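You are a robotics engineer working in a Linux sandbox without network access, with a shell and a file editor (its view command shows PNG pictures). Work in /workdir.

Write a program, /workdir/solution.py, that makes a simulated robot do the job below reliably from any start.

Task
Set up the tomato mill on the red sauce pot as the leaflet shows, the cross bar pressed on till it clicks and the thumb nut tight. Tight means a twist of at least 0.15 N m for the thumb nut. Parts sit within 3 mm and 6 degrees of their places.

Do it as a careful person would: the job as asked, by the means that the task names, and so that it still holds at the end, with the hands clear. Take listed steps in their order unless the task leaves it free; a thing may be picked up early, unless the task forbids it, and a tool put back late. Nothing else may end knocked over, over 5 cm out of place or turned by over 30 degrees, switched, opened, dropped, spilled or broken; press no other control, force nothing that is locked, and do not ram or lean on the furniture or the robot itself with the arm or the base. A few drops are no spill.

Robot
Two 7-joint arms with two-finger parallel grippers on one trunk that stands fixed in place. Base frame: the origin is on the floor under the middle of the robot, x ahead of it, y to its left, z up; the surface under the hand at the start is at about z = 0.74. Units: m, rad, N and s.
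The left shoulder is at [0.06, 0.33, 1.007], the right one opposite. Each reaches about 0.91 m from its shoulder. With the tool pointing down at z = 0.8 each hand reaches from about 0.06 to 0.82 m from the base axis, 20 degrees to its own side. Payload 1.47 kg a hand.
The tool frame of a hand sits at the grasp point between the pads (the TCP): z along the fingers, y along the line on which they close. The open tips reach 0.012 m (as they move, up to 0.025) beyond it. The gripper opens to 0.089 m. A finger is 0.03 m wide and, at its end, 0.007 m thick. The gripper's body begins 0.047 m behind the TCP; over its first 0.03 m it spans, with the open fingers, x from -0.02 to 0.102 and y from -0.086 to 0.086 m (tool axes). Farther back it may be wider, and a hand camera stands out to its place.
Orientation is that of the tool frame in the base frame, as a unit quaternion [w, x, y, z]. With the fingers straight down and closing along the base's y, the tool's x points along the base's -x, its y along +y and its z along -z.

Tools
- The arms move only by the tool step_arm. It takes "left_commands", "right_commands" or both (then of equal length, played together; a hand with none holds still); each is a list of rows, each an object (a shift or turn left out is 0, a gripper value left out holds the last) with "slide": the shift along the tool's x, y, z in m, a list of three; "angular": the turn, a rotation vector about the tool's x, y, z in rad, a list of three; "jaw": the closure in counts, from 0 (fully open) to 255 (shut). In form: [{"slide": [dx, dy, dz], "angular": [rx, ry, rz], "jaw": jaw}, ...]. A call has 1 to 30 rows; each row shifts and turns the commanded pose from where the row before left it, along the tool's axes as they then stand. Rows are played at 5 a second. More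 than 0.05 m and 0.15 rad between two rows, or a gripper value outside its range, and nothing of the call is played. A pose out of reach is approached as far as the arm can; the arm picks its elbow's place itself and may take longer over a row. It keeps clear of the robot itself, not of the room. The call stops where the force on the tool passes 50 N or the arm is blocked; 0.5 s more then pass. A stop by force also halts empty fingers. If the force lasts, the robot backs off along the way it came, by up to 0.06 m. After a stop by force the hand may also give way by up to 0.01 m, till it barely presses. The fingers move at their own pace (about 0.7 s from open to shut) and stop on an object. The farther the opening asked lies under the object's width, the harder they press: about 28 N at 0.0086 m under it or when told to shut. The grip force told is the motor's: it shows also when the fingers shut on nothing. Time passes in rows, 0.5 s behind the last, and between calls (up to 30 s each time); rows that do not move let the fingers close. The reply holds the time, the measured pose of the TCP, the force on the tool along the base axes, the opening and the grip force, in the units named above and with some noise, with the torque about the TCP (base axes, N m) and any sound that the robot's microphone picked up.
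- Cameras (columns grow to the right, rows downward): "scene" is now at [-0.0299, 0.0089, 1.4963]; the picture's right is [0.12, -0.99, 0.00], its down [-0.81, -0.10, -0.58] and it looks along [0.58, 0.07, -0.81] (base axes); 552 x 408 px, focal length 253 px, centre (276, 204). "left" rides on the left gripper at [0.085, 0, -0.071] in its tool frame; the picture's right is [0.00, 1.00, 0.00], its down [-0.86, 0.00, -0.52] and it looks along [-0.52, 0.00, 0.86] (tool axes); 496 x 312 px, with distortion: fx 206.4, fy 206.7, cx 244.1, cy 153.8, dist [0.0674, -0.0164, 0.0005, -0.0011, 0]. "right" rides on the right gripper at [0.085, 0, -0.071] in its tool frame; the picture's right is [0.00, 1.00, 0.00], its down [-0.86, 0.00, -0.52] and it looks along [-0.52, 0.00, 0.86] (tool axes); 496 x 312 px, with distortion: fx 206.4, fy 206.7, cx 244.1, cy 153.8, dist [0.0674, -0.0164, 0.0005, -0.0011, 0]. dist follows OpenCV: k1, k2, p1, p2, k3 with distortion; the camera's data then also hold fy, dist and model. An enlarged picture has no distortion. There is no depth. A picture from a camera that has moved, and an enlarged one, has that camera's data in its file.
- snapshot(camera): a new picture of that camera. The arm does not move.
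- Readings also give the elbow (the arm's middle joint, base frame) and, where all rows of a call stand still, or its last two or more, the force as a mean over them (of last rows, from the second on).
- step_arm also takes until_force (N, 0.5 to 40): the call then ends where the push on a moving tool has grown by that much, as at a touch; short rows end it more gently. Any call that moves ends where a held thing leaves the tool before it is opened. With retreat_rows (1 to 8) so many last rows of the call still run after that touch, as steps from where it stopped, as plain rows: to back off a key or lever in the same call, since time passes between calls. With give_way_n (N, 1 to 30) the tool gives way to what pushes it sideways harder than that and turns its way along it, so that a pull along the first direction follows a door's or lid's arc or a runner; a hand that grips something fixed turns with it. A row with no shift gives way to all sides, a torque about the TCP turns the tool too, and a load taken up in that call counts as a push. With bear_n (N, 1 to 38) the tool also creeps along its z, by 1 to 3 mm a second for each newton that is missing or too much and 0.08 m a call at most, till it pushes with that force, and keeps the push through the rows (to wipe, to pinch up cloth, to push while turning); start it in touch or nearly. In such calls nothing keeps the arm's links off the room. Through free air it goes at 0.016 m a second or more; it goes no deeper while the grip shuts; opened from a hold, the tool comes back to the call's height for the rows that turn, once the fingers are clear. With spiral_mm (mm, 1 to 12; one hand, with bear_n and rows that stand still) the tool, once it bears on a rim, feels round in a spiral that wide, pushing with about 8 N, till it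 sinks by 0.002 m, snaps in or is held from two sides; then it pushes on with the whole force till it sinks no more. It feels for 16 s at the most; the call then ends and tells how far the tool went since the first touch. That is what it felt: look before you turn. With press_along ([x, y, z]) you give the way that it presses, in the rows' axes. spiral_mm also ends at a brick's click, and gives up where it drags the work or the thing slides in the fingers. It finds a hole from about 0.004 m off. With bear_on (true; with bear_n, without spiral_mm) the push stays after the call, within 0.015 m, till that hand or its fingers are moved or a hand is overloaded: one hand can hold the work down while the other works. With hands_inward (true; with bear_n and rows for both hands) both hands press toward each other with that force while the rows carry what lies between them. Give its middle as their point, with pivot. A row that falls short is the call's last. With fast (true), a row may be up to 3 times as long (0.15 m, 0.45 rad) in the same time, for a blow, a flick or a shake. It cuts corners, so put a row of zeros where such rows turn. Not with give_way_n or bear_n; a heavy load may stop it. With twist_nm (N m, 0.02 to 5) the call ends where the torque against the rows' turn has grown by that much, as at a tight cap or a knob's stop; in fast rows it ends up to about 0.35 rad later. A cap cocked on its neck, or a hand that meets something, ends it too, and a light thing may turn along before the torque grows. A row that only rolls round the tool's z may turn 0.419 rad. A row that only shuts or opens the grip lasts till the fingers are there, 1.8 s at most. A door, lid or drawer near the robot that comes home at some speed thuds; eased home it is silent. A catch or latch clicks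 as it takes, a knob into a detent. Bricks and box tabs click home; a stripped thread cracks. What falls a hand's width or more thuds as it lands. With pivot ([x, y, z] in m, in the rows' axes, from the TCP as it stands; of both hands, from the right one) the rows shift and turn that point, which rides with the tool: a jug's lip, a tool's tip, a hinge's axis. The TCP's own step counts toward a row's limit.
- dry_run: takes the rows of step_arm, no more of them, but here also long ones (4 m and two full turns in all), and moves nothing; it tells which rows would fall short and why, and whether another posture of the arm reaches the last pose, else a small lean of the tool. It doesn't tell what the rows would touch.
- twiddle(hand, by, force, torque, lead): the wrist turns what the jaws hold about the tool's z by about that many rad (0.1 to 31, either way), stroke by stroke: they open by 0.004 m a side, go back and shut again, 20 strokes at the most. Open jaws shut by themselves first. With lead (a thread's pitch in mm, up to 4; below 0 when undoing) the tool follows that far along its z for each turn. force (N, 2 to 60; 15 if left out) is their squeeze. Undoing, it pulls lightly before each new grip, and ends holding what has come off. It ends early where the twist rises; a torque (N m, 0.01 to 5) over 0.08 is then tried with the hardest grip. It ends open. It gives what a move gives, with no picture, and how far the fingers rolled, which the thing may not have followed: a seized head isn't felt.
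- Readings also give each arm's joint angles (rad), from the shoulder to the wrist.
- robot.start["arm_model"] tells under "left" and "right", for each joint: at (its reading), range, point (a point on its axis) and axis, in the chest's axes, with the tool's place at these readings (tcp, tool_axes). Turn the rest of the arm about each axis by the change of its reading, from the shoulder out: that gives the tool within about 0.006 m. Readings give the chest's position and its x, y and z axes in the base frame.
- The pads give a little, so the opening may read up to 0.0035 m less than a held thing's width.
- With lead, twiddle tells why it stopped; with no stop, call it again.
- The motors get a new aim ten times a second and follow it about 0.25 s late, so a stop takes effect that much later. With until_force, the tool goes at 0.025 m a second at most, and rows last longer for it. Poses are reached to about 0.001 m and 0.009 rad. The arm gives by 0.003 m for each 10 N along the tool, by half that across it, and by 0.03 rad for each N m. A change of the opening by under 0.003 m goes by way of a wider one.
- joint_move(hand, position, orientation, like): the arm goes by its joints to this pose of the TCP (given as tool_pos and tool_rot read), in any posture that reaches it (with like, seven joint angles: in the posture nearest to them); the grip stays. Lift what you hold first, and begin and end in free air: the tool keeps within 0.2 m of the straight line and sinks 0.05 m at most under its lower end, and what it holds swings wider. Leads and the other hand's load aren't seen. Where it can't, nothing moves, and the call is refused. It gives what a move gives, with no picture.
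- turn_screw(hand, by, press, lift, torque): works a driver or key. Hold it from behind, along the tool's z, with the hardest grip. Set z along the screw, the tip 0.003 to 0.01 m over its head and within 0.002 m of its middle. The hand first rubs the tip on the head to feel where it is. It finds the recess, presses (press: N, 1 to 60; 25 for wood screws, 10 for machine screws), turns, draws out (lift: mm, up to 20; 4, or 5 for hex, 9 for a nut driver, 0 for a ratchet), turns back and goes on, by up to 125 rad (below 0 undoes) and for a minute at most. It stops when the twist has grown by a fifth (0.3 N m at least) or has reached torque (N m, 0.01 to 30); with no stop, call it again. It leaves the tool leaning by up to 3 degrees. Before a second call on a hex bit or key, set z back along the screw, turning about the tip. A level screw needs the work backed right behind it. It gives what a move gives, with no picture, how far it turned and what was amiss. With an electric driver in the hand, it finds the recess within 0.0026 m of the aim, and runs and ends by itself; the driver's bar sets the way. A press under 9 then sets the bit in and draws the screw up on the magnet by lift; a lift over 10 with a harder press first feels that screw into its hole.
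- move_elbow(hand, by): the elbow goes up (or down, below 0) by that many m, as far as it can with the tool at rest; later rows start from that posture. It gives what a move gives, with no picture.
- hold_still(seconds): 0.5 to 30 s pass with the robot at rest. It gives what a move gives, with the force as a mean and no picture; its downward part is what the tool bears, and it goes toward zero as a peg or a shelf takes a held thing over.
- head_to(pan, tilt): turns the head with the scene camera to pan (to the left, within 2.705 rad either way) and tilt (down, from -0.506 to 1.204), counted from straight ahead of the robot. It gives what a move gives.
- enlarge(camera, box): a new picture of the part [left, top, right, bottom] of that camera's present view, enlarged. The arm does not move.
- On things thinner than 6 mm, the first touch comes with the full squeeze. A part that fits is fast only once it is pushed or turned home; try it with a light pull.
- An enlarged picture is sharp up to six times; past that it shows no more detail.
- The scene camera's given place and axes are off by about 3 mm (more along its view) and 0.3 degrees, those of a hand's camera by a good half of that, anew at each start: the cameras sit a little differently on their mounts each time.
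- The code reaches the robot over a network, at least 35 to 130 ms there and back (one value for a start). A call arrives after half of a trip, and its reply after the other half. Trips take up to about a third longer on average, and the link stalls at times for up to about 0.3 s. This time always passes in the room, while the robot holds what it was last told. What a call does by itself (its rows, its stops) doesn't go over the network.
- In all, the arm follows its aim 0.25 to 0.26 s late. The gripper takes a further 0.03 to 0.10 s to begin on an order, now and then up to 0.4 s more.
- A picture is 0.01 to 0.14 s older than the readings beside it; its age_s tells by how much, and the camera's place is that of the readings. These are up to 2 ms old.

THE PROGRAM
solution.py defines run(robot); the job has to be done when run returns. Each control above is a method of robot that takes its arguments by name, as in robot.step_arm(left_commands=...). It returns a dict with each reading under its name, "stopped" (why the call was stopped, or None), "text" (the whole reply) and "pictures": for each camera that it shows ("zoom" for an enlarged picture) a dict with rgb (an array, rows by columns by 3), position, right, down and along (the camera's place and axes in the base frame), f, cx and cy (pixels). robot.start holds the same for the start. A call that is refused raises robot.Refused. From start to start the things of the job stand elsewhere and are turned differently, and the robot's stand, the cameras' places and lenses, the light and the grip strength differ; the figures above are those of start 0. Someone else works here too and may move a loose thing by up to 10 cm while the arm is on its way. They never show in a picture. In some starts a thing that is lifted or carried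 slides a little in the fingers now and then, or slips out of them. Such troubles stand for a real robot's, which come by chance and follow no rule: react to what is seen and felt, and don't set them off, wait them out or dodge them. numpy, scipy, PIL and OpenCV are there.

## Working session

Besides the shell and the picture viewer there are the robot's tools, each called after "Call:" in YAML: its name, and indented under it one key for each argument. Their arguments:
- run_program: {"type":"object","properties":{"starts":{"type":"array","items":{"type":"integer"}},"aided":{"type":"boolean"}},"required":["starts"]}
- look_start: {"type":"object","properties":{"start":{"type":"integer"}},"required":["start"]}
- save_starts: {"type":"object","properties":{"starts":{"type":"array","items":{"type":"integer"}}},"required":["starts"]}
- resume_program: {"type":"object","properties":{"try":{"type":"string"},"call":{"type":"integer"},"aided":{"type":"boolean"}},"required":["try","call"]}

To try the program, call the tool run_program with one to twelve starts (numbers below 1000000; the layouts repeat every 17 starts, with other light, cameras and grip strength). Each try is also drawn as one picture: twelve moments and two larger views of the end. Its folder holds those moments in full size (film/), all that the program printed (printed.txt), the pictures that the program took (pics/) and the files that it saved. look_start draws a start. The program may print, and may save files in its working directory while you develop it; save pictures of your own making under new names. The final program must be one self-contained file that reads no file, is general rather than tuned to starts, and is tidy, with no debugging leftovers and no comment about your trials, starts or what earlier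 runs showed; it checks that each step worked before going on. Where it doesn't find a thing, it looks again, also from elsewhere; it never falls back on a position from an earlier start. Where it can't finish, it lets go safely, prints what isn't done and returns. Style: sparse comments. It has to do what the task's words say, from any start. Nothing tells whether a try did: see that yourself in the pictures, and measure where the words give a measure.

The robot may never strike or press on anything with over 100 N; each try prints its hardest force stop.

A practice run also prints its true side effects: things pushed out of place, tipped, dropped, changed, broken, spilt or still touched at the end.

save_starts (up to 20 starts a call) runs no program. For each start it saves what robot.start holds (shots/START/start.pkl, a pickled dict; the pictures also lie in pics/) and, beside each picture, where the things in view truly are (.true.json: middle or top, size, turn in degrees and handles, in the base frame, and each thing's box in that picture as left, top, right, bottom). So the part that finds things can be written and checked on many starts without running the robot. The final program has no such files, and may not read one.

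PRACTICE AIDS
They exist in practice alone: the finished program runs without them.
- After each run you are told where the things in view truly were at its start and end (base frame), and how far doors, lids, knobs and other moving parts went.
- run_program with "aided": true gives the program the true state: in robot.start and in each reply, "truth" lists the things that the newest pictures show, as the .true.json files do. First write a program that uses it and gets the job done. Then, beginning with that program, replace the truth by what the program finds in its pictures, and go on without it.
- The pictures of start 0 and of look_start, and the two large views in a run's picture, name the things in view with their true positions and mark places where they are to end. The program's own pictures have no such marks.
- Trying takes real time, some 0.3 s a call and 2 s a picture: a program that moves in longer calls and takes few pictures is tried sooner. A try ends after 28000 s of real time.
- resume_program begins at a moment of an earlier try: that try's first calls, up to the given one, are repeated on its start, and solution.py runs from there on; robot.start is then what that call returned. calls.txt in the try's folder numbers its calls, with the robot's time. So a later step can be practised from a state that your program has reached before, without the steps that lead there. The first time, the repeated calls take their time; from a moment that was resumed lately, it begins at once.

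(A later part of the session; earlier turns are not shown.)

```bash
cd /workdir; cat src/60_arm.py src/70_scene.py
```

```text
# ---------------------------------------------------------------- moving an arm

class Arm:
    """One arm with its gripper and camera. aim is the pose last commanded; held is the name of the part it holds."""

    def __init__(self, robot, readings, side):
        self.robot, self.readings, self.side = robot, readings, side
        self.chain, self.mount = Chain(robot.start, side), np.zeros(6)
        self.camera = robot.start["pictures"][side]
        self.aim = self.pose
        self.eye = inv(self.aim) @ View(self.camera).pose
        self.held, self.grasp, self.width, self.snapped = None, None, 0, False

    def read(self, key):
        return np.array(self.readings[self.side + "_" + key])

    @property
    def pose(self):
        return frame(self.read("tool_pos"), Rotation.from_quat(np.roll(self.read("tool_rot"), -1)).as_matrix())

    @property
    def gap(self):
        return max(float(self.read("finger_gap")), 0.0)

    def call(self, control, **arguments):
        reply = getattr(self.robot, control)(**arguments)
        self.readings.update(reply)
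        self.snapped |= "snap" in reply["text"] or "click" in reply["text"]
        if reply["stopped"]:
            self.aim = self.pose
        if self.held and (self.gap < 0.4 * self.width or "left the tool" in str(reply["stopped"])):
            name, self.held = self.held, None
            raise Setback(f"the {name} slipped out of the hand")
        return reply

    def play(self, rows, **guards):
        """Plays rows; tells whether the last of them was reached."""
        for first in range(0, len(rows), 30):
            if self.call("step_arm", **{self.side + "_commands": rows[first:first + 30]}, **guards)["stopped"]:
                return False
        return True

    def slide(self, goal, step=0.02, still=1, **guards):
        """Moves the tool straight to goal; tells whether it got there."""
        way, turn = goal[:3, 3] - self.aim[:3, 3], rotvec(inv(self.aim) @ goal)
        count = int(max(norm(way) / step, norm(turn) / 0.12)) + 1
        rows = [dict(slide=(way @ self.aim[:3, :3] @ rot(turn * i / count) / count).tolist(), angular=(turn / count).tolist())
                for i in range(count)]
        self.aim = goal
        return self.play(rows + [{}] * still, **guards)

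    def shift(self, way, **options):
        return self.slide(shifted(self.aim, way), **options)

    def steer(self, spot):
        """Brings the tool over spot, by its readings."""
        for _ in range(3):
            self.shift(0.8 * (spot - self.pose[:3, 3]) * [1, 1, 0], still=2)
            if norm((spot - self.pose[:3, 3])[:2]) < 0.35 * MM:
                break

    def swing(self, goal, q, splits=3):
        """Moves to goal by the joints, into the posture q. A wide or refused move is made in two halves."""
        now = self.read("joint angles")
        if not splits or abs(q - now).max() < (1.6 if self.held else 3):
            try:
                quaternion = np.roll(Rotation.from_matrix(goal[:3, :3]).as_quat(), 1)
                self.aim, before = goal, self.aim
                self.call("joint_move", hand=self.side, position=goal[:3, 3].tolist(), orientation=quaternion.tolist(),
                          like=q.tolist())
                if norm((self.pose - goal)[:3, 3]) < 0.008 and norm(rotvec(inv(self.pose) @ goal)) < 0.06:
                    return
                self.aim, splits = self.pose, 0
            except self.robot.Refused:
                self.aim = before
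        if not splits:
            raise Setback(f"the {self.side} arm did not get where it was sent")
        middle = (now + q) / 2
        self.swing(self.chain.forward(middle[None])[0][0], middle, splits - 1)
        self.swing(goal, q, splits - 1)

    def open(self, gap):
        self.held = None
        if abs(gap - self.gap) > 1.5 * MM or self.read("grasp_force") > 5:
            self.play([dict(jaw=int(np.clip(255 * (1 - gap / OPEN), 0, 255))), {}])

    def shut(self):
        self.play([dict(jaw=255), {}])

    def photo(self, points, margin):
        """An enlarged view of the points and that much round them."""
        camera, local = self.camera, place(inv(self.pose @ self.eye), points)
        size = np.array(camera["rgb"].shape[1::-1])
        u = (local[:, :2] / np.maximum(local[:, 2:], 0.02)).clip(-1.3, 1.3)
        u = u * (1 + 0.05 * (u * u).sum(1, keepdims=True)) * camera["f"] + [camera["cx"], camera["cy"]]
        border = margin * camera["f"] / max(np.median(local[:, 2]), 0.05)
        low, high = (u.min(0) - border).clip(0, size), (u.max(0) + border).clip(0, size)
        box = size * np.clip(((high - low) / size).max(), 0.17, 1)
        low = ((low + high - box) / 2).clip(0, size - box)
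        picture = self.robot.enlarge(camera=self.side, box=[int(n) for n in (*low, *(low + box))])["pictures"]["zoom"]
        return View(picture, self.mount, place(self.pose, finger_faces(self.gap)))

    def load(self):
        """Points of the held part in the tool frame."""
        hull = SHAPES[self.held].hull
        return place(self.grasp, hull[::len(hull) // 400 + 1])

    def outline(self):
        """Points on the arm and its hand, for the other arm to keep off."""
        balls = self.chain.links(self.read("joint angles")[None])[0]
        directions = unit(grid((-1, 0, 1), (-1, 0, 1), (-1, 0, 1)))
        corners = place(self.pose, hand_corners(self.gap)).reshape(-1, 3)
        return np.vstack([(balls[:, None] + LINK * directions).reshape(-1, 3), corners])

    def choose(self, options, obstacles, count=1, care=0.0):
        """Ranks options of (cost, tool poses, finger gap) by reach and clearance.

        Gives the best of them as (cost, index, joint angles at the first pose).
        """
        if not options:
            return []
        poses = np.array([option[1] for option in options])
        costs, postures = np.full(len(poses), np.inf), np.zeros((len(poses), 7))
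        for swivel in SWIVELS if self.side == "right" else SWIVELS[:1]:
            q, good = self.chain.solve(poses.reshape(-1, 4, 4), swivel)
            cost = np.full(len(q), np.inf)
            cost[good] = obstacles.of_links(self.chain.links(q[good])) + 0.5 * ramp(q[good, 3], 0.7, 0.45)
            q = q.reshape(len(poses), -1, 7)
            cost = cost.reshape(len(poses), -1).max(1) + 0.2 * swivel + 100 * (np.ptp(q[..., 6], axis=1) > 2)
            cost += 0.05 * norm(q[:, 0] - self.read("joint angles"))
            postures[cost < costs], costs = q[cost < costs, 0], np.minimum(cost, costs)
        costs += [option[0] for option in options]
        ranked = []
        for i in np.argsort(costs):
            if costs[i] > (ranked[count - 1][0] if len(ranked) >= count else 50):
                break
            cost = costs[i] + max(obstacles.of_hand(pose, options[i][2], care) for pose in poses[i])
            if cost < 50:
                ranked = sorted(ranked + [(cost, i, postures[i])], key=lambda entry: entry[0])
        return ranked[:count]

    def route(self, goal, q, obstacles):
        """The cost and the stops of the best way to goal; it leads over higher poses where the direct one is not clear."""
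        now = self.read("joint angles")

        def raised(T, swivel, height):
            p = np.maximum(T[:3, 3], [0, obstacles.wall + 0.1 + 2 * (height - 0.95), height])
            out = (p - 0.25 * T[:3, 2] - self.chain.shoulder) * [1, 1, 0]
            via = frame(p - unit(out) * max(norm(out) - 0.67 + 0.6 * (p[2] - 0.95), 0), T[:3, :3])
            angles, good = self.chain.solve(via[None], swivel)
            return [(via, angles[0])] if good[0] else []

        def cost(route):
            stops = np.array([now] + [angles for _, angles in route])
            way = resample(stops, 0.12)[1:-1]
            costs = [obstacles.of_hand(T, self.gap, 0.01) + (obstacles.of_load(place(T, self.load())) if self.held else 0)
                     for T in self.chain.forward(way)[0]] + obstacles.of_links(self.chain.links(way))
            return costs.max(initial=0) + 0.3 * len(route) + 0.1 * norm(np.diff(stops, axis=0)).sum()

        best = [(goal, q)]
        least = cost(best) if norm(q - now) > 0.12 else 0
        for height in (0.95, 1.0, 1.06, 1.13):
            if least > 1.5:
                first, last = raised(self.aim, now[2], height), raised(goal, q[2], height)
                for route in (first, last, first + last):
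                    price = cost(route + [(goal, q)])
                    if price < least:
                        least, best = price, route + [(goal, q)]
        return least, best

    def travel(self, goal, q, obstacles):
        for stop in self.route(goal, q, obstacles)[1]:
            self.swing(*stop)


# ---------------------------------------------------------------- knowing where things are

SEEN = 0.25
HOOKED = 0.064
PARKED = dict(left=frame([0.30, 0.42, 1.28], pointing(0.2)), right=frame([0.30, -0.31, 1.30], pointing(0.1)))


def turned(name, T):
    """The pose T, and those turned a little from it about the upright."""
    step = min(0.004 / SHAPES[name].radius, 0.1)
    angles = [0] if name in ("disc", "nut", "spring") else spread(max(4 * step, 0.22), step)
    return [frame(T[:3, 3], rot(a * Z) @ T[:3, :3]) for a in angles]


def likely_poses(name, T):
    """The poses to try for a part that was seen only roughly at T."""
    centre, poses = SHAPES[name].centre, turned(name, T)
    if aloft(name, T):
        turns = [R @ T[:3, :3] for tilt in (6, 14, 25) for R in tipped(tilt, 8)]
        return poses + [frame(place(T, centre) - R @ centre, R) for R in turns]
    turns = [P[:3, :3] for P in poses] + (postures(name, False) if name in ("pot", "paddle", "spring", "nut") else [])
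    return [shifted(resting(name, R), place(T, centre) * [1, 1, 0]) for R in turns]


class Scene:
    """The poses of the things, and the ways to look at them."""

    def __init__(self, robot):
        self.robot, self.readings = robot, dict(robot.start)
        self.left, self.right = Arm(robot, self.readings, "left"), Arm(robot, self.readings, "right")
        self.things, self.fitted = {}, []
        self.table, self.wall, self.fixtures, self.backdrop = None, None, np.array([[1.1, 0, 1.0]]), []

    def obstacles(self, without=None, beside=None):
        clouds = [place(T, SHAPES[name].hull) for name, T in self.things.items() if name != without]
        return Obstacles(self.wall, np.vstack([self.fixtures] + clouds + ([beside.outline()] if beside else [])))

    def neighbours(self, name, T):
        """The things that may hide some of a part at T."""
        middle = place(T, SHAPES[name].centre)
        shapes = [(SHAPES[other], pose) for other, pose in self.things.items() if other != name]
        return [(shape, pose) for shape, pose in shapes
                if norm(place(pose, shape.centre) - middle) < shape.radius + SHAPES[name].radius + 0.02]

    def park(self, arm):
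        goal = PARKED[arm.side]
        if norm((arm.pose - goal)[:3, 3]) < 0.01:
            return
        q = arm.chain.solve(goal[None], 0)[0][0]
        if self.wall is not None:
            return arm.travel(goal, q, self.obstacles())
        if arm.aim[1, 3] < -0.3:
            arm.shift([0, -0.29 - arm.aim[1, 3], 0.05], step=0.04)
        arm.swing(goal, q)

    def use(self, arm):
        self.park(self.left if arm is self.right else self.right)

    def overview(self, camera, whole, low, high, width):
        """That part of the camera's picture, put together from enlarged tiles."""
        size = np.array(whole["rgb"].shape[1::-1])
        low, high, tile = np.maximum(low, 0), np.minimum(high, size), width * size / size[0]
        corners = grid(*(np.linspace(a, b - t, int(np.ceil((b - a) / t))) for a, b, t in zip(low, high, tile)))
        tiles = [self.robot.enlarge(camera=camera, box=[int(n) for n in (*c, *(c + tile))])["pictures"]["zoom"] for c in corners]
        return stitch(whole, tiles)

    def from_head(self):
        self.park(self.left)
        self.park(self.right)
        self.robot.head_to(pan=0.0, tilt=0.93)
        whole = self.robot.snapshot(camera="scene")["pictures"]["scene"]
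        u = View(whole).project(grid((0.25, 0.9), (-0.68, 0.55), (TABLE, TABLE + 0.12)))
        return Overview(View(self.overview("scene", whole, u.min(0), u.max(0), 0.6 * whole["f"])))

    def from_hand(self, arm, spot):
        self.station(arm, spot, 0.36, [])
        size = np.array(arm.camera["rgb"].shape[1::-1])
        whole = self.robot.enlarge(camera=arm.side, box=[0, 0, *size.tolist()])["pictures"]["zoom"]
        picture = self.overview(arm.side, whole, size * [0.1, 0], size * [0.9, 0.85], 0.45 * size[0])
        return Overview(View(picture, arm.mount, place(arm.pose, finger_faces(arm.gap))))

    def survey(self):
        """Finds the table, the wall, what stands at the back, and roughly all the parts."""
        overview = self.from_head()
        self.table, leaflet = overview.table(), overview.leaflet()
        self.wall = self.table[1] - 0.013
        if leaflet is not None:
            sheet = resample(np.array([leaflet[:2], leaflet[:1:-1]]), 0.01)
            self.fixtures = resample(sheet.swapaxes(0, 1), 0.01).reshape(-1, 3)
            self.backdrop.append(leaflet[None])
            overview.claim(leaflet[None])
        for name in overview.SPOTS:
            found = overview.search(name, self.table, [(SHAPES[other], T) for other, T in self.things.items()])
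            if found:
                self.things[name] = found[0][1]
                if name not in ("board", "bar"):
                    overview.claim(place(found[0][1], SHAPES[name].faces))
            if name == "bowl":
                cans = overview.cans(self.table)
                self.fixtures = np.vstack([self.fixtures, cans.reshape(-1, 3)])
                self.backdrop.append(np.hstack([cans + 0.015 * Y, cans - 0.015 * Y]))
                overview.claim(self.backdrop[-1])

    def sightings(self, overview, name):
        """Up to three different places where the part may be, the likeliest first."""
        others = [(SHAPES[other], T) for other, T in self.things.items() if other != name]
        for polygons in self.backdrop:
            overview.claim(polygons)
        for other, T in self.things.items():
            if other not in (name, "board", "bar"):
                overview.claim(place(T, SHAPES[other].faces))
        height = TABLE + HOOKED * (name in self.fitted)
        found = [entry for unusual in (False, True) for entry in overview.search(name, self.table, others, unusual, height)]
        found, places = sorted(found, key=lambda entry: -entry[0]), []
        for score, T in found:
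            middle = place(T, SHAPES[name].centre)
            fresh = all(norm(middle - place(P, SHAPES[name].centre)) > 0.02 or abs(lean(P) - lean(T)) > 1 for P in places)
            if fresh and score > max(0.15, 0.6 * found[0][0]):
                places.append(T)
        return places[:3]

    def guesses(self, arm, name):
        """Where to look for a part: where it last was, then wherever wide views from the head or the hand suggest."""
        if name in self.things:
            yield self.things[name]
        self.things.pop(name, None)
        yield from self.sightings(self.from_head(), name)
        sides = (0.35, 0.1) if arm is self.left else (self.wall + 0.2, self.wall + 0.45)
        for y, x in product(sides, (0.7, 0.42)):
            self.things.pop(name, None)
            yield from self.sightings(self.from_hand(arm, np.array([x, y, TABLE])), name)
        self.things.pop(name, None)

    def station(self, arm, spot, distance, earlier, slant=0.0):
        """Brings the hand's camera to look at spot from that far, and from another side than in the earlier views."""
        obstacles, options = self.obstacles(arm.held), []
        outward = bearing(spot - arm.chain.shoulder)
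        leans = [np.eye(3)] + [rot(tilt * DEG * np.cross(heading(outward + side), Z))
                               for tilt in (20, 40) for side in (0, -0.7, 0.7, np.pi)] + [rot(np.cross(heading(outward), Z))]
        for R, yaw, farther in product(leans, around(12), (0, 0.05)):
            R = R @ pointing(yaw)
            ray = R @ rot(-26 * DEG * Y) @ Z
            P = frame(spot - (distance + farther) * ray - R @ arm.eye[:3, 3], R)
            alike = sum(ramp(np.arccos(np.clip(ray @ unit(spot - view.pose[:3, 3]), -1, 1)), 0.65, 0.1)
                        + 0.3 * max(R[:, 1] @ view.pose[:3, 0], 0) for view in earlier)
            blocked = obstacles.tree.query(spot - np.arange(0.04, distance, 0.01)[:, None] * ray)[0].min() < 0.008
            options.append((1.5 * alike + blocked + 6 * farther + (2 + 4 * slant) * abs(np.cos(slant) + ray[2]), [P], arm.gap))
        ranked = arm.choose(options, obstacles, care=0.02)
        if not ranked:
            raise Setback("no place from which to look")
        arm.travel(options[ranked[0][1]][1][0], ranked[0][2], obstacles)

    def photograph(self, arm, names, margin):
        """Views of each of the parts from several sides; more of them while the camera has yet to be calibrated."""
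        shape, T, views = SHAPES[names[0]], self.things[names[0]], {name: [] for name in names}
        spot = place(T, shape.centre)
        if aloft(names[0], T):
            spot = T[:3, 3] * [1, 1, 0] + (TABLE + 0.15) * Z
        slant = 55 * DEG if names[0] == "pot" and self.fitted else 0
        for _ in range(3 if slant else 2 if arm.mount.any() else 4):
            self.station(arm, spot, 0.18 + 0.6 * shape.radius, views[names[0]], slant)
            for name in names:
                views[name].append(arm.photo(place(self.things[name], SHAPES[name].hull), margin))
        return views

    def match(self, arm, name, views, starts, shifts, step):
        """Takes the best match in the views for the part's pose, if all of them bear it out."""
        shape, others = SHAPES[name], self.neighbours(name, starts[0])
        fits = []
        for T in scan(views, shape, starts, shifts, step):
            T = fit(views, shape, T, [0.01, 0.01, 0.004, 0.05, 0.05, 0.3], others, reaches=(5, 3, 1.5))
            fits.append(fit(views, shape, *settled(name, T), others, reaches=(2, 1.5, 0.8)))
        T = max(fits, key=lambda pose: agreement(views, shape, pose, others).sum())
        calibrating = not arm.mount.any()
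        if calibrating:
            level = frame([*T[:2, 3], TABLE + HOOKED * aloft(name, T)], rot(bearing(T[:, 0]) * Z))
            T = fit(views, shape, level, [0.01, 0.01, 0.0002, 0.003, 0.003, 0.2], others, calibrate=True,
                    reaches=(4, 3, 2, 1.5, 1, 0.8))
        shares = agreement(views, shape, T, others)
        if len(shares) < 2 or shares.mean() < 1.3 * SEEN or shares.min() < 0.8 * SEEN:
            arm.mount *= not calibrating
            raise Setback(f"the {name} is not where it was expected")
        self.things[name] = T

    def locate(self, arm, name):
        """Finds a part that lies about; gives the close views of it."""
        self.use(arm)
        span = 0.03 if SHAPES[name].radius < 0.03 else 0.021
        shifts = grid(spread(span, 0.003), spread(span, 0.003), [0] if name == "pot" else [0, 0.004, 0.008, 0.012])
        for guess in self.guesses(arm, name):
            self.things[name] = guess
            try:
                views = self.photograph(arm, [name], span + 0.006)[name]
                self.match(arm, name, views, likely_poses(name, guess), shifts, 0.003)
                return views
            except Setback as setback:
                print(f"{setback}: looking further")
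        raise Setback(f"the {name} is nowhere to be seen")

    def inspect(self, arm, *names):
        """Measures parts whose places are nearly known; gives the views of the last."""
        self.use(arm)
        views = self.photograph(arm, names, 0.012)
        shifts = grid(spread(0.008, 0.002), spread(0.008, 0.002), spread(0.006, 0.003))
        for name in names:
            self.match(arm, name, views[name], turned(name, self.things[name]), shifts, 0.002)
        return views[names[-1]]

    def look_in_hand(self, arm):
        """Measures how the held part sits between the fingers, where it can sink and swing but hardly shift sideways."""
        shape, tool = SHAPES[arm.held], arm.pose
        believed, across = tool @ arm.grasp, tool[:3, 1]
        level = unit(np.cross(across, Z))
        pinch = frame(place(tool, (TIP - 0.008) * Z), np.c_[level, across, np.cross(level, across)])
        views, others = [arm.photo(place(believed, shape.hull), 0.012)], self.neighbours(arm.held, believed)
        about = dict(others=others, axes=pinch[:3, :3], pivot=(inv(believed) @ pinch)[:3, 3])
        side, sway, sag = np.clip(0.01 * shape.radius, 0.15 * MM, MM), min(shape.radius, 0.04), 0.01
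        turns, shifts = grid([0], spread(0.25, min(0.002 / shape.radius, 0.08)), [0]), grid([0], [0], spread(0.024, 0.0015))
        if arm.held == "bowl":
            sag, turns, shifts = 0.06, grid(*[spread(0.08, 0.04)] * 3), grid([0], [0], spread(0.009, 0.003))
        best = fit(views, shape, believed, [side, 0.4 * MM, MM, sag, sway, sag], **about)
        share = agreement(views, shape, best, others)[0]
        starts = [pinch @ frame(R=rot(turn)) @ inv(pinch) @ believed for turn in turns]
        for T in scan(views, shape, starts, shifts @ pinch[:3, :3].T, norm(shifts[1] - shifts[0]), 5):
            T = fit(views, shape, T, [side, 0.4 * MM, 3 * MM, sag, 2 * sway, sag], reaches=(4, 3, 1.5, 0.8), **about)
            change = 5 * norm(place(T, about["pivot"]) - pinch[:3, 3]) + 0.01 / shape.radius * norm(rotvec(T @ inv(believed)))
            rival = agreement(views, shape, T, others)[0] - 0.03 - change
            if rival > share:
                best, share = T, rival
        if arm.held == "bowl":
            slips = spread(0.22, 0.015)
            best = best @ spin(max(slips, key=lambda a: agreement(views, shape, best @ spin(a), others)[0] - 0.1 * abs(a)))
        if share < 0.8 * SEEN:
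            raise Setback(f"the {arm.held} does not sit well in the hand")
        arm.grasp = inv(tool) @ best
```

```bash
cd /workdir; cat src/80_job.py src/90_run.py
```

```text
# ---------------------------------------------------------------- the job

ORDER = ("bowl", "disc", "paddle", "spring", "bar", "crank", "nut")
REACH = 0.67
TWIST = 0.25

# For each part: what it sits on, and in how many ways round. Then, in mm: its height over that thing's foot;
# how far over its seat it arrives, and is lined up; how far short of its seat it may be let go; its play.
SEATS = dict(bowl=("pot", 2, 64, 65, 15, 6, 3), disc=("bowl", 12, 4, 105, 10, 4, 2), paddle=("disc", 12, 3, 95, 24, 5, 1),
             spring=("paddle", 12, 46, 100, 79, 30, 1), bar=("bowl", 2, 84, 68, 48, 9, 0.6),
             crank=("paddle", 4, 95, 50, 30, 4, 0.6), nut=("paddle", 12, 113, 35, 12, 3, 0.6))


class Job(Scene):
    """The steps of the job. unsure is set while the mill may have been shifted unseen."""

    unsure = False

    def seats(self, name):
        """The poses in which the part belongs on what has been set up so far."""
        base, ways, height = SEATS[name][:3]
        T = self.things[base]
        p = place(T, height * MM * Z)
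        if "paddle" in self.fitted and name != "bowl":
            p[:2] = place(self.things["paddle"], 0.11 * Z)[:2]
        yaws = bearing(T[:, 0]) + around(ways) + (TURN / 4 if name == "bar" else 0)
        if name == "bowl":
            towards = self.things[name][:3, 0] if name in self.fitted else [-1, 0.5, 0]
            yaws = [yaws[np.argmax(heading(yaws) @ towards)]]
        drops = (0, 0.02) if name == "spring" else (0,)
        return [frame(p + drop * Z, rot(yaw * Z)) for drop in drops for yaw in yaws]

    def rests(self, arm, name):
        """Upright poses for the part on a free and handy spot of the table."""
        obstacles, hull = self.obstacles(name), SHAPES[name].hull
        spots = grid(np.arange(self.table[0] + 0.08, 0.7, 0.03), np.arange(self.wall + 0.17, self.table[2] - 0.13, 0.03), [TABLE])
        out = norm((spots - arm.chain.shoulder)[:, :2])
        costs = (ramp(obstacles.room(spots, TABLE + 0.03), 0.14, 0.04) + ramp(abs(out - 0.45), 0.1, 0.25)
                 + 0.5 * norm((spots - self.things[name][:3, 3])[:, :2]))
        ranked = []
        for yaw in np.pi + spread(1.2, 0.4) if name == "bowl" else around(8):
            points = spots[:, None] + hull[::len(hull) // 60] @ rot(yaw * Z).T
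            free = np.minimum(obstacles.room(points), points[..., 0] - self.table[0]).min(1)
            cost = costs + 2 * ramp(free, 0.04, 0.01)
            ranked.append((cost.min(), frame(spots[cost.argmin()], rot(yaw * Z))))
        return [T for cost, T in ranked if cost < min(entry[0] for entry in ranked) + 0.7]

    def setting(self, arm, grasp, width, goals, rise, obstacles):
        """The goal at which a part held like that is best set down: (cost, goal, joint angles over it), or None."""
        drops = [goal[2, 3] - goals[0][2, 3] for goal in goals]
        options = [(50 * drop, [shifted(goal, h * Z) @ inv(grasp) for h in (rise - drop, 0)], width + 0.01)
                   for goal, drop in zip(goals, drops)]
        return next(((cost, goals[i], q) for cost, i, q in arm.choose(options, obstacles)), None)

    def plan(self, arm, name, T, goals, rise, makeshift=False):
        """A grip that serves both to pick the part up at T and to set it down, or None."""
        obstacles, options, details = self.obstacles(name), [], []
        for alias in aliases(name, T):
            for (cost, P, width), (extra, play) in product(grips(name, alias, makeshift), ((0, 0.014), (0.7, 0.007))):
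                options.append((cost + extra, [P @ frame(-0.07 * Z), P, shifted(P, 0.03 * Z)], width + play))
                details.append((alias, inv(P) @ alias, width, width + play))
        best, least = None, np.inf
        for cost, i, q in arm.choose(options, obstacles, 40):
            alias, grasp, width, gap = details[i]
            if cost < least - 0.5 and hand_gaps(np.eye(4), gap, place(grasp, SHAPES[name].hull)).min() > 0.5 * MM:
                setting = self.setting(arm, grasp, width, goals, rise, obstacles)
                if setting and cost + setting[0] < least:
                    best, least = (*details[i], q), cost + setting[0]
        return best

    def grasp(self, arm, name, views, T, grasp, width, gap, q):
        """Closes the hand on the part at T, after a last look that it is still there."""
        shape, others = SHAPES[name], self.neighbours(name, T)
        self.things[name] = T
        arm.open(gap)
        arm.travel(T @ inv(grasp) @ frame(-0.07 * Z), q, self.obstacles())
        views = views + [arm.photo(place(T, shape.hull), 0.008)]
        T = fit(views, shape, *settled(name, T), others, reaches=(2, 1, 0.8))
        shares = agreement(views, shape, T, others)
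        if shares[-1] < 0.45 * shares[:-1].mean():
            raise Setback(f"the {name} has been moved")
        goal = T @ inv(grasp)
        arm.slide(goal @ frame(-0.07 * Z), still=0)
        arm.slide(goal, step=0.005, until_force=5)
        if norm((arm.pose - goal)[:3, 3]) > 0.003:
            raise Setback(f"the hand met something on its way to the {name}")
        grasp = inv(arm.pose) @ T
        grasp[1, 3] -= (inv(arm.pose) @ goal)[1, 3]
        arm.shut()
        if not 0.6 * width < arm.gap < width + 0.004:
            raise Setback(f"the hand did not get hold of the {name}")
        self.things[name] = T
        arm.held, arm.grasp, arm.width = name, grasp, width

    def lift(self, arm):
        clear = SEATS[arm.held][3] * MM if aloft(arm.held, self.things[arm.held]) else 0.03
        if not arm.shift(clear * Z, step=0.006):
            raise Setback(f"the {arm.held} is stuck")

    def release(self, arm, rise):
        """Lets go, and draws the fingers up along their own faces."""
        self.things[arm.held] = arm.pose @ arm.grasp
        arm.open(arm.width + 0.012)
        across = arm.pose[:3, 1]
        arm.shift(rise * unit(Z - across[2] * across), step=0.012)

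    def set_aside(self, arm):
        """Stands the held part on a free spot of the table."""
        name, obstacles = arm.held, self.obstacles(arm.held)
        setting = self.setting(arm, arm.grasp, arm.width, self.rests(arm, name), 0.06, obstacles)
        if not setting:
            raise Setback(f"there is no free spot for the {name}")
        _, rest, q = setting
        arm.travel(shifted(rest, 0.06 * Z) @ inv(arm.grasp), q, obstacles)
        if arm.shift(-0.045 * Z, step=0.005, until_force=5):
            arm.shift(-0.016 * Z, step=0.0015, until_force=4)
        self.release(arm, 0.07)

    def rake(self, arm, name):
        """Draws a part that cannot be gripped where it lies out into the open, with the finger tips."""
        T, obstacles, rests = self.things[name], self.obstacles(name), self.rests(arm, name)
        hull, middle = place(T, SHAPES[name].hull), place(T, SHAPES[name].centre) * [1, 1, 0]
        level, gap = hull[:, 2].min() + 0.0025, min(0.3 * SHAPES[name].radius, 0.03)
        options, moves = [], []
        for length, angle in product((0.035, 0.06), around(24)):
            way = heading(angle)
            if way @ (rests[0][:3, 3] - T[:3, 3]) < 0 or obstacles.gaps(hull[::10] + length * way + 0.005 * Z).min() < 0.004:
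                continue
            met = hull[abs((hull - middle) @ np.cross(Z, way)) < gap / 2 + 0.01]
            for tilt, flip in product(np.array([20, 30, 45]) * DEG, around(2)):
                behind = ((met - middle) @ way - (met[:, 2] - level).clip(0) * np.tan(tilt)).min() - 0.0025
                P = frame(middle + behind * way + level * Z, pointing(angle + np.pi, tilt)) @ frame([PAD, 0, -TIP]) @ spin(flip)
                options.append((tilt + 10 * length, [shifted(P, 0.06 * Z), P, shifted(P, (length + 0.003) * way)], gap))
                moves.append(length * way)
        for _, i, q in arm.choose(options, obstacles, 6):
            if self.plan(arm, name, shifted(T, moves[i]), rests, 0.06, True):
                above, first, last = options[i][1]
                arm.open(gap)
                arm.travel(above, q, self.obstacles())
                if not arm.slide(first, step=0.005, until_force=4):
                    raise Setback(f"the fingers did not get behind the {name}")
                arm.slide(last, step=0.004, until_force=12)
                self.things[name] = shifted(T, moves[i])
                arm.shift(0.05 * Z)
                return
        raise Setback(f"the {name} lies where the hand cannot get at it")

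    def fetch(self, arm, name):
        """Picks the part up in a grip fit for its seat; first moves it to where that can be had, if need be."""
        for _ in range(4):
            views = self.locate(arm, name)
            if self.seated(name):
                return
            direct = self.plan(arm, name, self.things[name], self.seats(name), SEATS[name][3] * MM)
            grip = direct or self.plan(arm, name, self.things[name], self.rests(arm, name), 0.06, True)
            if not grip:
                self.rake(arm, name)
                continue
            self.grasp(arm, name, views, *grip)
            self.lift(arm)
            if direct:
                return self.look_in_hand(arm)
            self.set_aside(arm)
        raise Setback(f"no good grip was found on the {name}")

    def insert(self, arm, goal, slack, play):
        """Lowers the tool to goal in small steps; where the part catches, tries the likeliest spots beside."""
        spots = grid(spread(5 * play, play / 2), spread(5 * play, play / 2), [0])
        likely = (1 + (norm(spots) / (2 * play)) ** 2) ** -2.0
        chance, ledge, target, catches = likely, np.inf, goal[:3, 3], 0
        arm.steer(target)
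        free = arm.read("mean force")
        while catches < 24:
            push, height = arm.read("wrist_force") - free, arm.pose[2, 3] - goal[2, 3]
            pressing = push[2] > 2.5 + abs(free[2])
            if height < slack and (pressing or arm.aim[2, 3] < goal[2, 3] - 3.9 * MM):
                return
            if pressing:
                here = arm.pose[:3, 3] * [1, 1, 0]
                if height < ledge - 0.003:
                    chance, ledge, centre = likely, height, here
                chance = chance * (1 - 0.9 * np.exp(-0.5 * (norm(spots + centre - here) / play) ** 2))
                catches += 1
                arm.shift((arm.pose[2, 3] + 0.002 - arm.aim[2, 3]) * Z, still=0)
                arm.steer(centre + spots[chance.argmax()])
            else:
                drop = np.clip(arm.aim[2, 3] - goal[2, 3] + 0.5 * MM, 1.4 * MM, 2.5 * MM)
                arm.shift(give(push) - drop * Z, still=0)
        raise Setback(f"the {arm.held} does not go into its place")

    def click(self, arm):
        """Presses the bar onto the pins, giving way to them, until it is heard to snap on."""
        for _ in range(20):
            if arm.snapped:
                return
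            push, turn = arm.read("wrist_force"), arm.read("wrist_torque")[2]
            P = shifted(arm.aim, give(push) - 1.2 * MM * (push[2] < 11) * Z)
            arm.slide(frame(P[:3, 3], rot(0.045 * turn * (abs(turn) > 0.05) * Z) @ P[:3, :3]))
        raise Setback("the bar did not click on")

    def check_base(self, arm, name):
        """Makes sure that what the held part goes onto has stayed where it was."""
        base = "pot" if name == "bowl" else "bowl"
        shape, T = SHAPES[base], self.things[base]
        views, held = [arm.photo(place(T, shape.hull), 0.01)], [(SHAPES[name], arm.pose @ arm.grasp)]
        seen = fit(views, shape, T, [1.5 * MM, 1.5 * MM, 0.5 * MM, 0.005, 0.005, 0.01], held)
        if agreement(views, shape, seen, held)[0] < 0.6 * SEEN:
            raise Setback(f"the {base} has been moved")

    def put_on(self, arm, name):
        rise, entry, slack, play = np.array(SEATS[name][3:]) * MM
        self.things.pop(name)
        obstacles, self.unsure = self.obstacles(), name != "bowl"
        setting = self.setting(arm, arm.grasp, arm.width, self.seats(name), rise, obstacles)
        if not setting:
            raise Setback(f"the {name} cannot be brought to its place as it is held")
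        _, seat, q = setting

        def tool(height):
            return shifted(seat, height * Z) @ inv(arm.grasp)

        arm.travel(tool(rise), q, obstacles)
        self.check_base(arm, name)
        self.look_in_hand(arm)
        arm.slide(tool(rise), still=0)
        if not arm.slide(tool(entry), step=0.005, until_force=5):
            arm.shift(0.005 * Z)
        self.look_in_hand(arm)
        arm.slide(tool(entry), still=0)
        arm.snapped = False
        self.insert(arm, tool(0), slack, play)
        if name == "bar":
            self.click(arm)
        self.release(arm, tool(rise)[2, 3] - arm.aim[2, 3])
        self.things[name] = seat

    def seated(self, name):
        T, seat = self.things[name], self.seats(name)[0]
        off, high, leaning = dict(bowl=(9, 2, 1.6), disc=(4, 4, 4), paddle=(4, 4, 4), bar=(3, 2.5, 4)).get(name, (5, 4, 12))
        if name == "bowl" and abs(wrap(bearing(T[:, 0]) - bearing(seat[:, 0]), np.pi)) > 15 * DEG:
            return False
        return norm((T - seat)[:2, 3]) < off * MM and -0.008 < T[2, 3] - seat[2, 3] < high * MM and lean(T) < leaning * DEG

    def verify(self, arm, name):
        """Looks that the part sits well, and measures anew what the next part goes onto."""
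        self.inspect(arm, name, *dict(disc=["bowl"], spring=["paddle", "bowl"], bar=["paddle"], crank=["paddle"]).get(name, []))
        if not self.seated(name):
            raise Setback(f"the {name} does not sit in its place")

    def drag(self, arm, name, views, goal):
        """Grips a thing and slides it to goal, with all that hangs on it."""
        T = self.things[name]
        move, way = goal @ inv(T), unit((goal - T)[:3, 3])
        found = grips(name, T, True)
        options = [(cost + 3 * abs(P[:3, 0] @ way), [P @ frame(-0.07 * Z), P, move @ P, shifted(move @ P, 0.06 * Z)], width + 0.016)
                   for cost, P, width in found]
        ranked = arm.choose(options, self.obstacles(name))
        if not ranked:
            raise Setback(f"the {name} cannot be gripped to move it")
        _, i, q = ranked[0]
        self.grasp(arm, name, views, T, inv(found[i][1]) @ T, found[i][2], options[i][2], q)
        goal = move @ self.things[name] @ inv(arm.grasp)
        if arm.slide(goal, step=0.005, until_force=20):
            arm.steer(goal[:3, 3])
        self.release(arm, 0.06)

    def bring_pot(self):
        """Draws the pot nearer if the right hand could not work over it."""
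        for _ in range(3):
            views = self.locate(self.left, "pot")
            T, obstacles = self.things["pot"], self.obstacles("pot")
            if norm((T[:3, 3] - self.right.chain.shoulder)[:2]) < REACH:
                return
            moves = grid(spread(0.24, 0.01), spread(0.24, 0.01), [0])
            out = norm((T[:3, 3] + moves - self.right.chain.shoulder)[:, :2])
            moves = moves[(out < REACH - 0.008) & (out > REACH - 0.03)]
            hull = place(T, SHAPES["pot"].hull[::12])
            free = np.min([obstacles.room(hull + share * moves[:, None]).min(1) for share in (0.33, 0.67, 1)], axis=0)
            move = moves[np.argmin(norm(moves) + 0.1 * ramp(free, 0.03, 0.005) + (free < 0.005))]
            self.drag(self.left, "pot", views, shifted(T, move))
        raise Setback("the pot is out of reach")

    def find_mill(self):
        """Finds the bowl on the pot; the pot and what has been fitted are where it has taken them."""
        before = self.things["bowl"]
        carried = {name: self.things.pop(name) for name in ["pot"] + self.fitted[1:]}
        try:
            self.locate(self.right, "bowl")
        finally:
            move = self.things.setdefault("bowl", before) @ inv(before)
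            self.things.update({name: move @ T for name, T in carried.items()})
        self.inspect(self.right, self.fitted[-1], *{"paddle"} & set(self.fitted[:-1]))

    def install(self, name):
        arm = self.left if name == "bowl" else self.right
        if not arm.mount.any():
            self.locate(arm, "bowl")
        if name == "bowl" and not ("bowl" in self.things and aloft(name, self.things[name])):
            self.bring_pot()
        elif self.unsure:
            self.find_mill()
        self.unsure = False
        self.fetch(arm, name)
        if arm.held:
            self.put_on(arm, name)
            self.verify(arm, name)
        self.unsure = False
        self.fitted.append(name)

    def over_nut(self):
        """Brings the open right hand down round the nut."""
        arm, obstacles = self.right, self.obstacles("nut")
        spot = self.things["nut"][:3, 3] + (TIP + 0.0045) * Z
        outward = bearing(spot - arm.chain.shoulder)
        options = [(abs(a), [frame(spot + h * Z, pointing(outward + a)) for h in (0.035, 0)], 0.04) for a in spread(1.5, 0.5)]
        ranked = arm.choose(options, obstacles)
        if not ranked:
            raise Setback("the nut is out of reach")
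        above, down = options[ranked[0][1]][1]
        arm.open(0.04)
        arm.travel(above, ranked[0][2], self.obstacles())
        if not arm.slide(down, step=0.005, until_force=5):
            raise Setback("the hand met something on its way to the nut")

    def block_crank(self):
        """Holds the shut left fingers in the knob's way, so that the paddle cannot turn with the nut."""
        arm, obstacles = self.left, self.obstacles(beside=self.right)
        centre = place(self.things["paddle"], 0.129 * Z)
        options = []
        for angle, tilt in product(around(24), (85, 70)):
            P = frame(centre + 0.07 * heading(angle), pointing(angle + np.pi, tilt * DEG)) @ frame(-TIP * Z)
            options.append((abs(wrap(angle - 2.1)) + (tilt < 80), [P @ frame(-0.06 * Z), P], 0))
        ranked = arm.choose(options, obstacles)
        if not ranked:
            raise Setback("the left hand cannot get at the crank")
        before, post = options[ranked[0][1]][1]
        arm.shut()
        arm.travel(before, ranked[0][2], obstacles)
        if not arm.slide(post, step=0.005, until_force=4):
            raise Setback("the left hand met something on its way to the crank")
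        return before

    def tighten(self):
        self.use(self.right)
        self.over_nut()
        before, tight = self.block_crank(), False
        for _ in range(6):
            reply = self.right.call("twiddle", hand="right", by=12, lead=1, torque=TWIST)
            self.right.aim = self.right.pose
            tight = "torque asked for" in str(reply["stopped"])
            if tight:
                break
        self.right.open(0.04)
        self.right.shift(0.04 * Z)
        knob = bearing((before - self.things["paddle"])[:3, 3]) + 0.27
        self.left.slide(before, step=0.01)
        turn = spin(knob - bearing(self.things["crank"][:, 0]))
        self.things["paddle"] = self.things["paddle"] @ turn
        self.things["crank"] = frame(place(self.things["paddle"], 0.095 * Z), rot(knob * Z))
        self.things["nut"] = frame(place(self.things["paddle"], 0.107 * Z))
        self.inspect(self.right, "crank", "nut")
        if not tight or self.things["nut"][2, 3] - self.things["crank"][2, 3] > 0.0145 or lean(self.things["crank"]) > 4 * DEG:
            raise Setback("the nut is not tight")

    def centre(self):
        """Sees that the mill stands true on the pot; if not, moves it by the bar."""
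        for tolerance in (1.0, 1.2, 1.6, 2.0):
            views = self.inspect(self.right, "pot", "bowl", "bar")
            seat, bowl = self.seats("bowl")[0], self.things["bowl"]
            miss, turn = (seat - bowl)[:3, 3] * [1, 1, 0], rotvec(seat @ inv(bowl))[2]
            if norm(miss) < tolerance * MM and abs(turn) < 3.5 * DEG:
                return
            move = frame(bowl[:3, 3] + miss, rot(turn * Z)) @ frame(-bowl[:3, 3])
            moved = {name: move @ self.things[name] for name in self.fitted}
            self.drag(self.right, "bar", views, moved["bar"])
            self.things.update(moved)
        raise Setback("the mill does not stay in the middle of the pot")

    def back_off(self):
        """Frees both hands and takes them clear of the work."""
        for arm in (self.right, self.left):
            if arm.held in ("pot", *self.fitted) or not arm.held and arm.read("grasp_force") > 5 and arm.gap > 0.002:
                arm.open(arm.gap + 0.012)
            if arm.pose[2, 3] < 1.0:
                arm.aim = arm.pose
                sideways = arm.pose[2, 2] > -0.4 and not arm.held
                arm.shift(-0.06 * arm.pose[:3, 2] if sideways else np.clip(0.985 - arm.pose[2, 3], 0.02, 0.13) * Z, step=0.008)
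            if arm.held:
                self.things[arm.held] = arm.pose @ arm.grasp
                self.set_aside(arm)

    def persist(self, step, *arguments):
        """Does a step, starting it afresh after each setback."""
        for tries_left in range(4, -1, -1):
            try:
                return step(*arguments)
            except Setback as setback:
                print(f"setback: {setback}")
                try:
                    self.back_off()
                except Setback as further:
                    print(f"setback: {further}")
                if not tries_left:
                    raise


def give(push):
    """The sideways shift that takes a push off the tool."""
    return 0.15 * MM * push * [1, 1, 0] * (norm(push[:2]) > 1.3)


def run(robot):
    job = Job(robot)
    steps = [("look over the table", job.survey)] + [(f"fit the {name}", job.install, name) for name in ORDER]
    steps += [("tighten the nut", job.tighten), ("centre the mill", job.centre)]
    try:
        while steps:
            job.persist(*steps[0][1:])
            steps.pop(0)
        job.park(job.right)
        print("The mill is set up.")
    except Setback:
        print("Not done:", ", ".join(step[0] for step in steps))
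```

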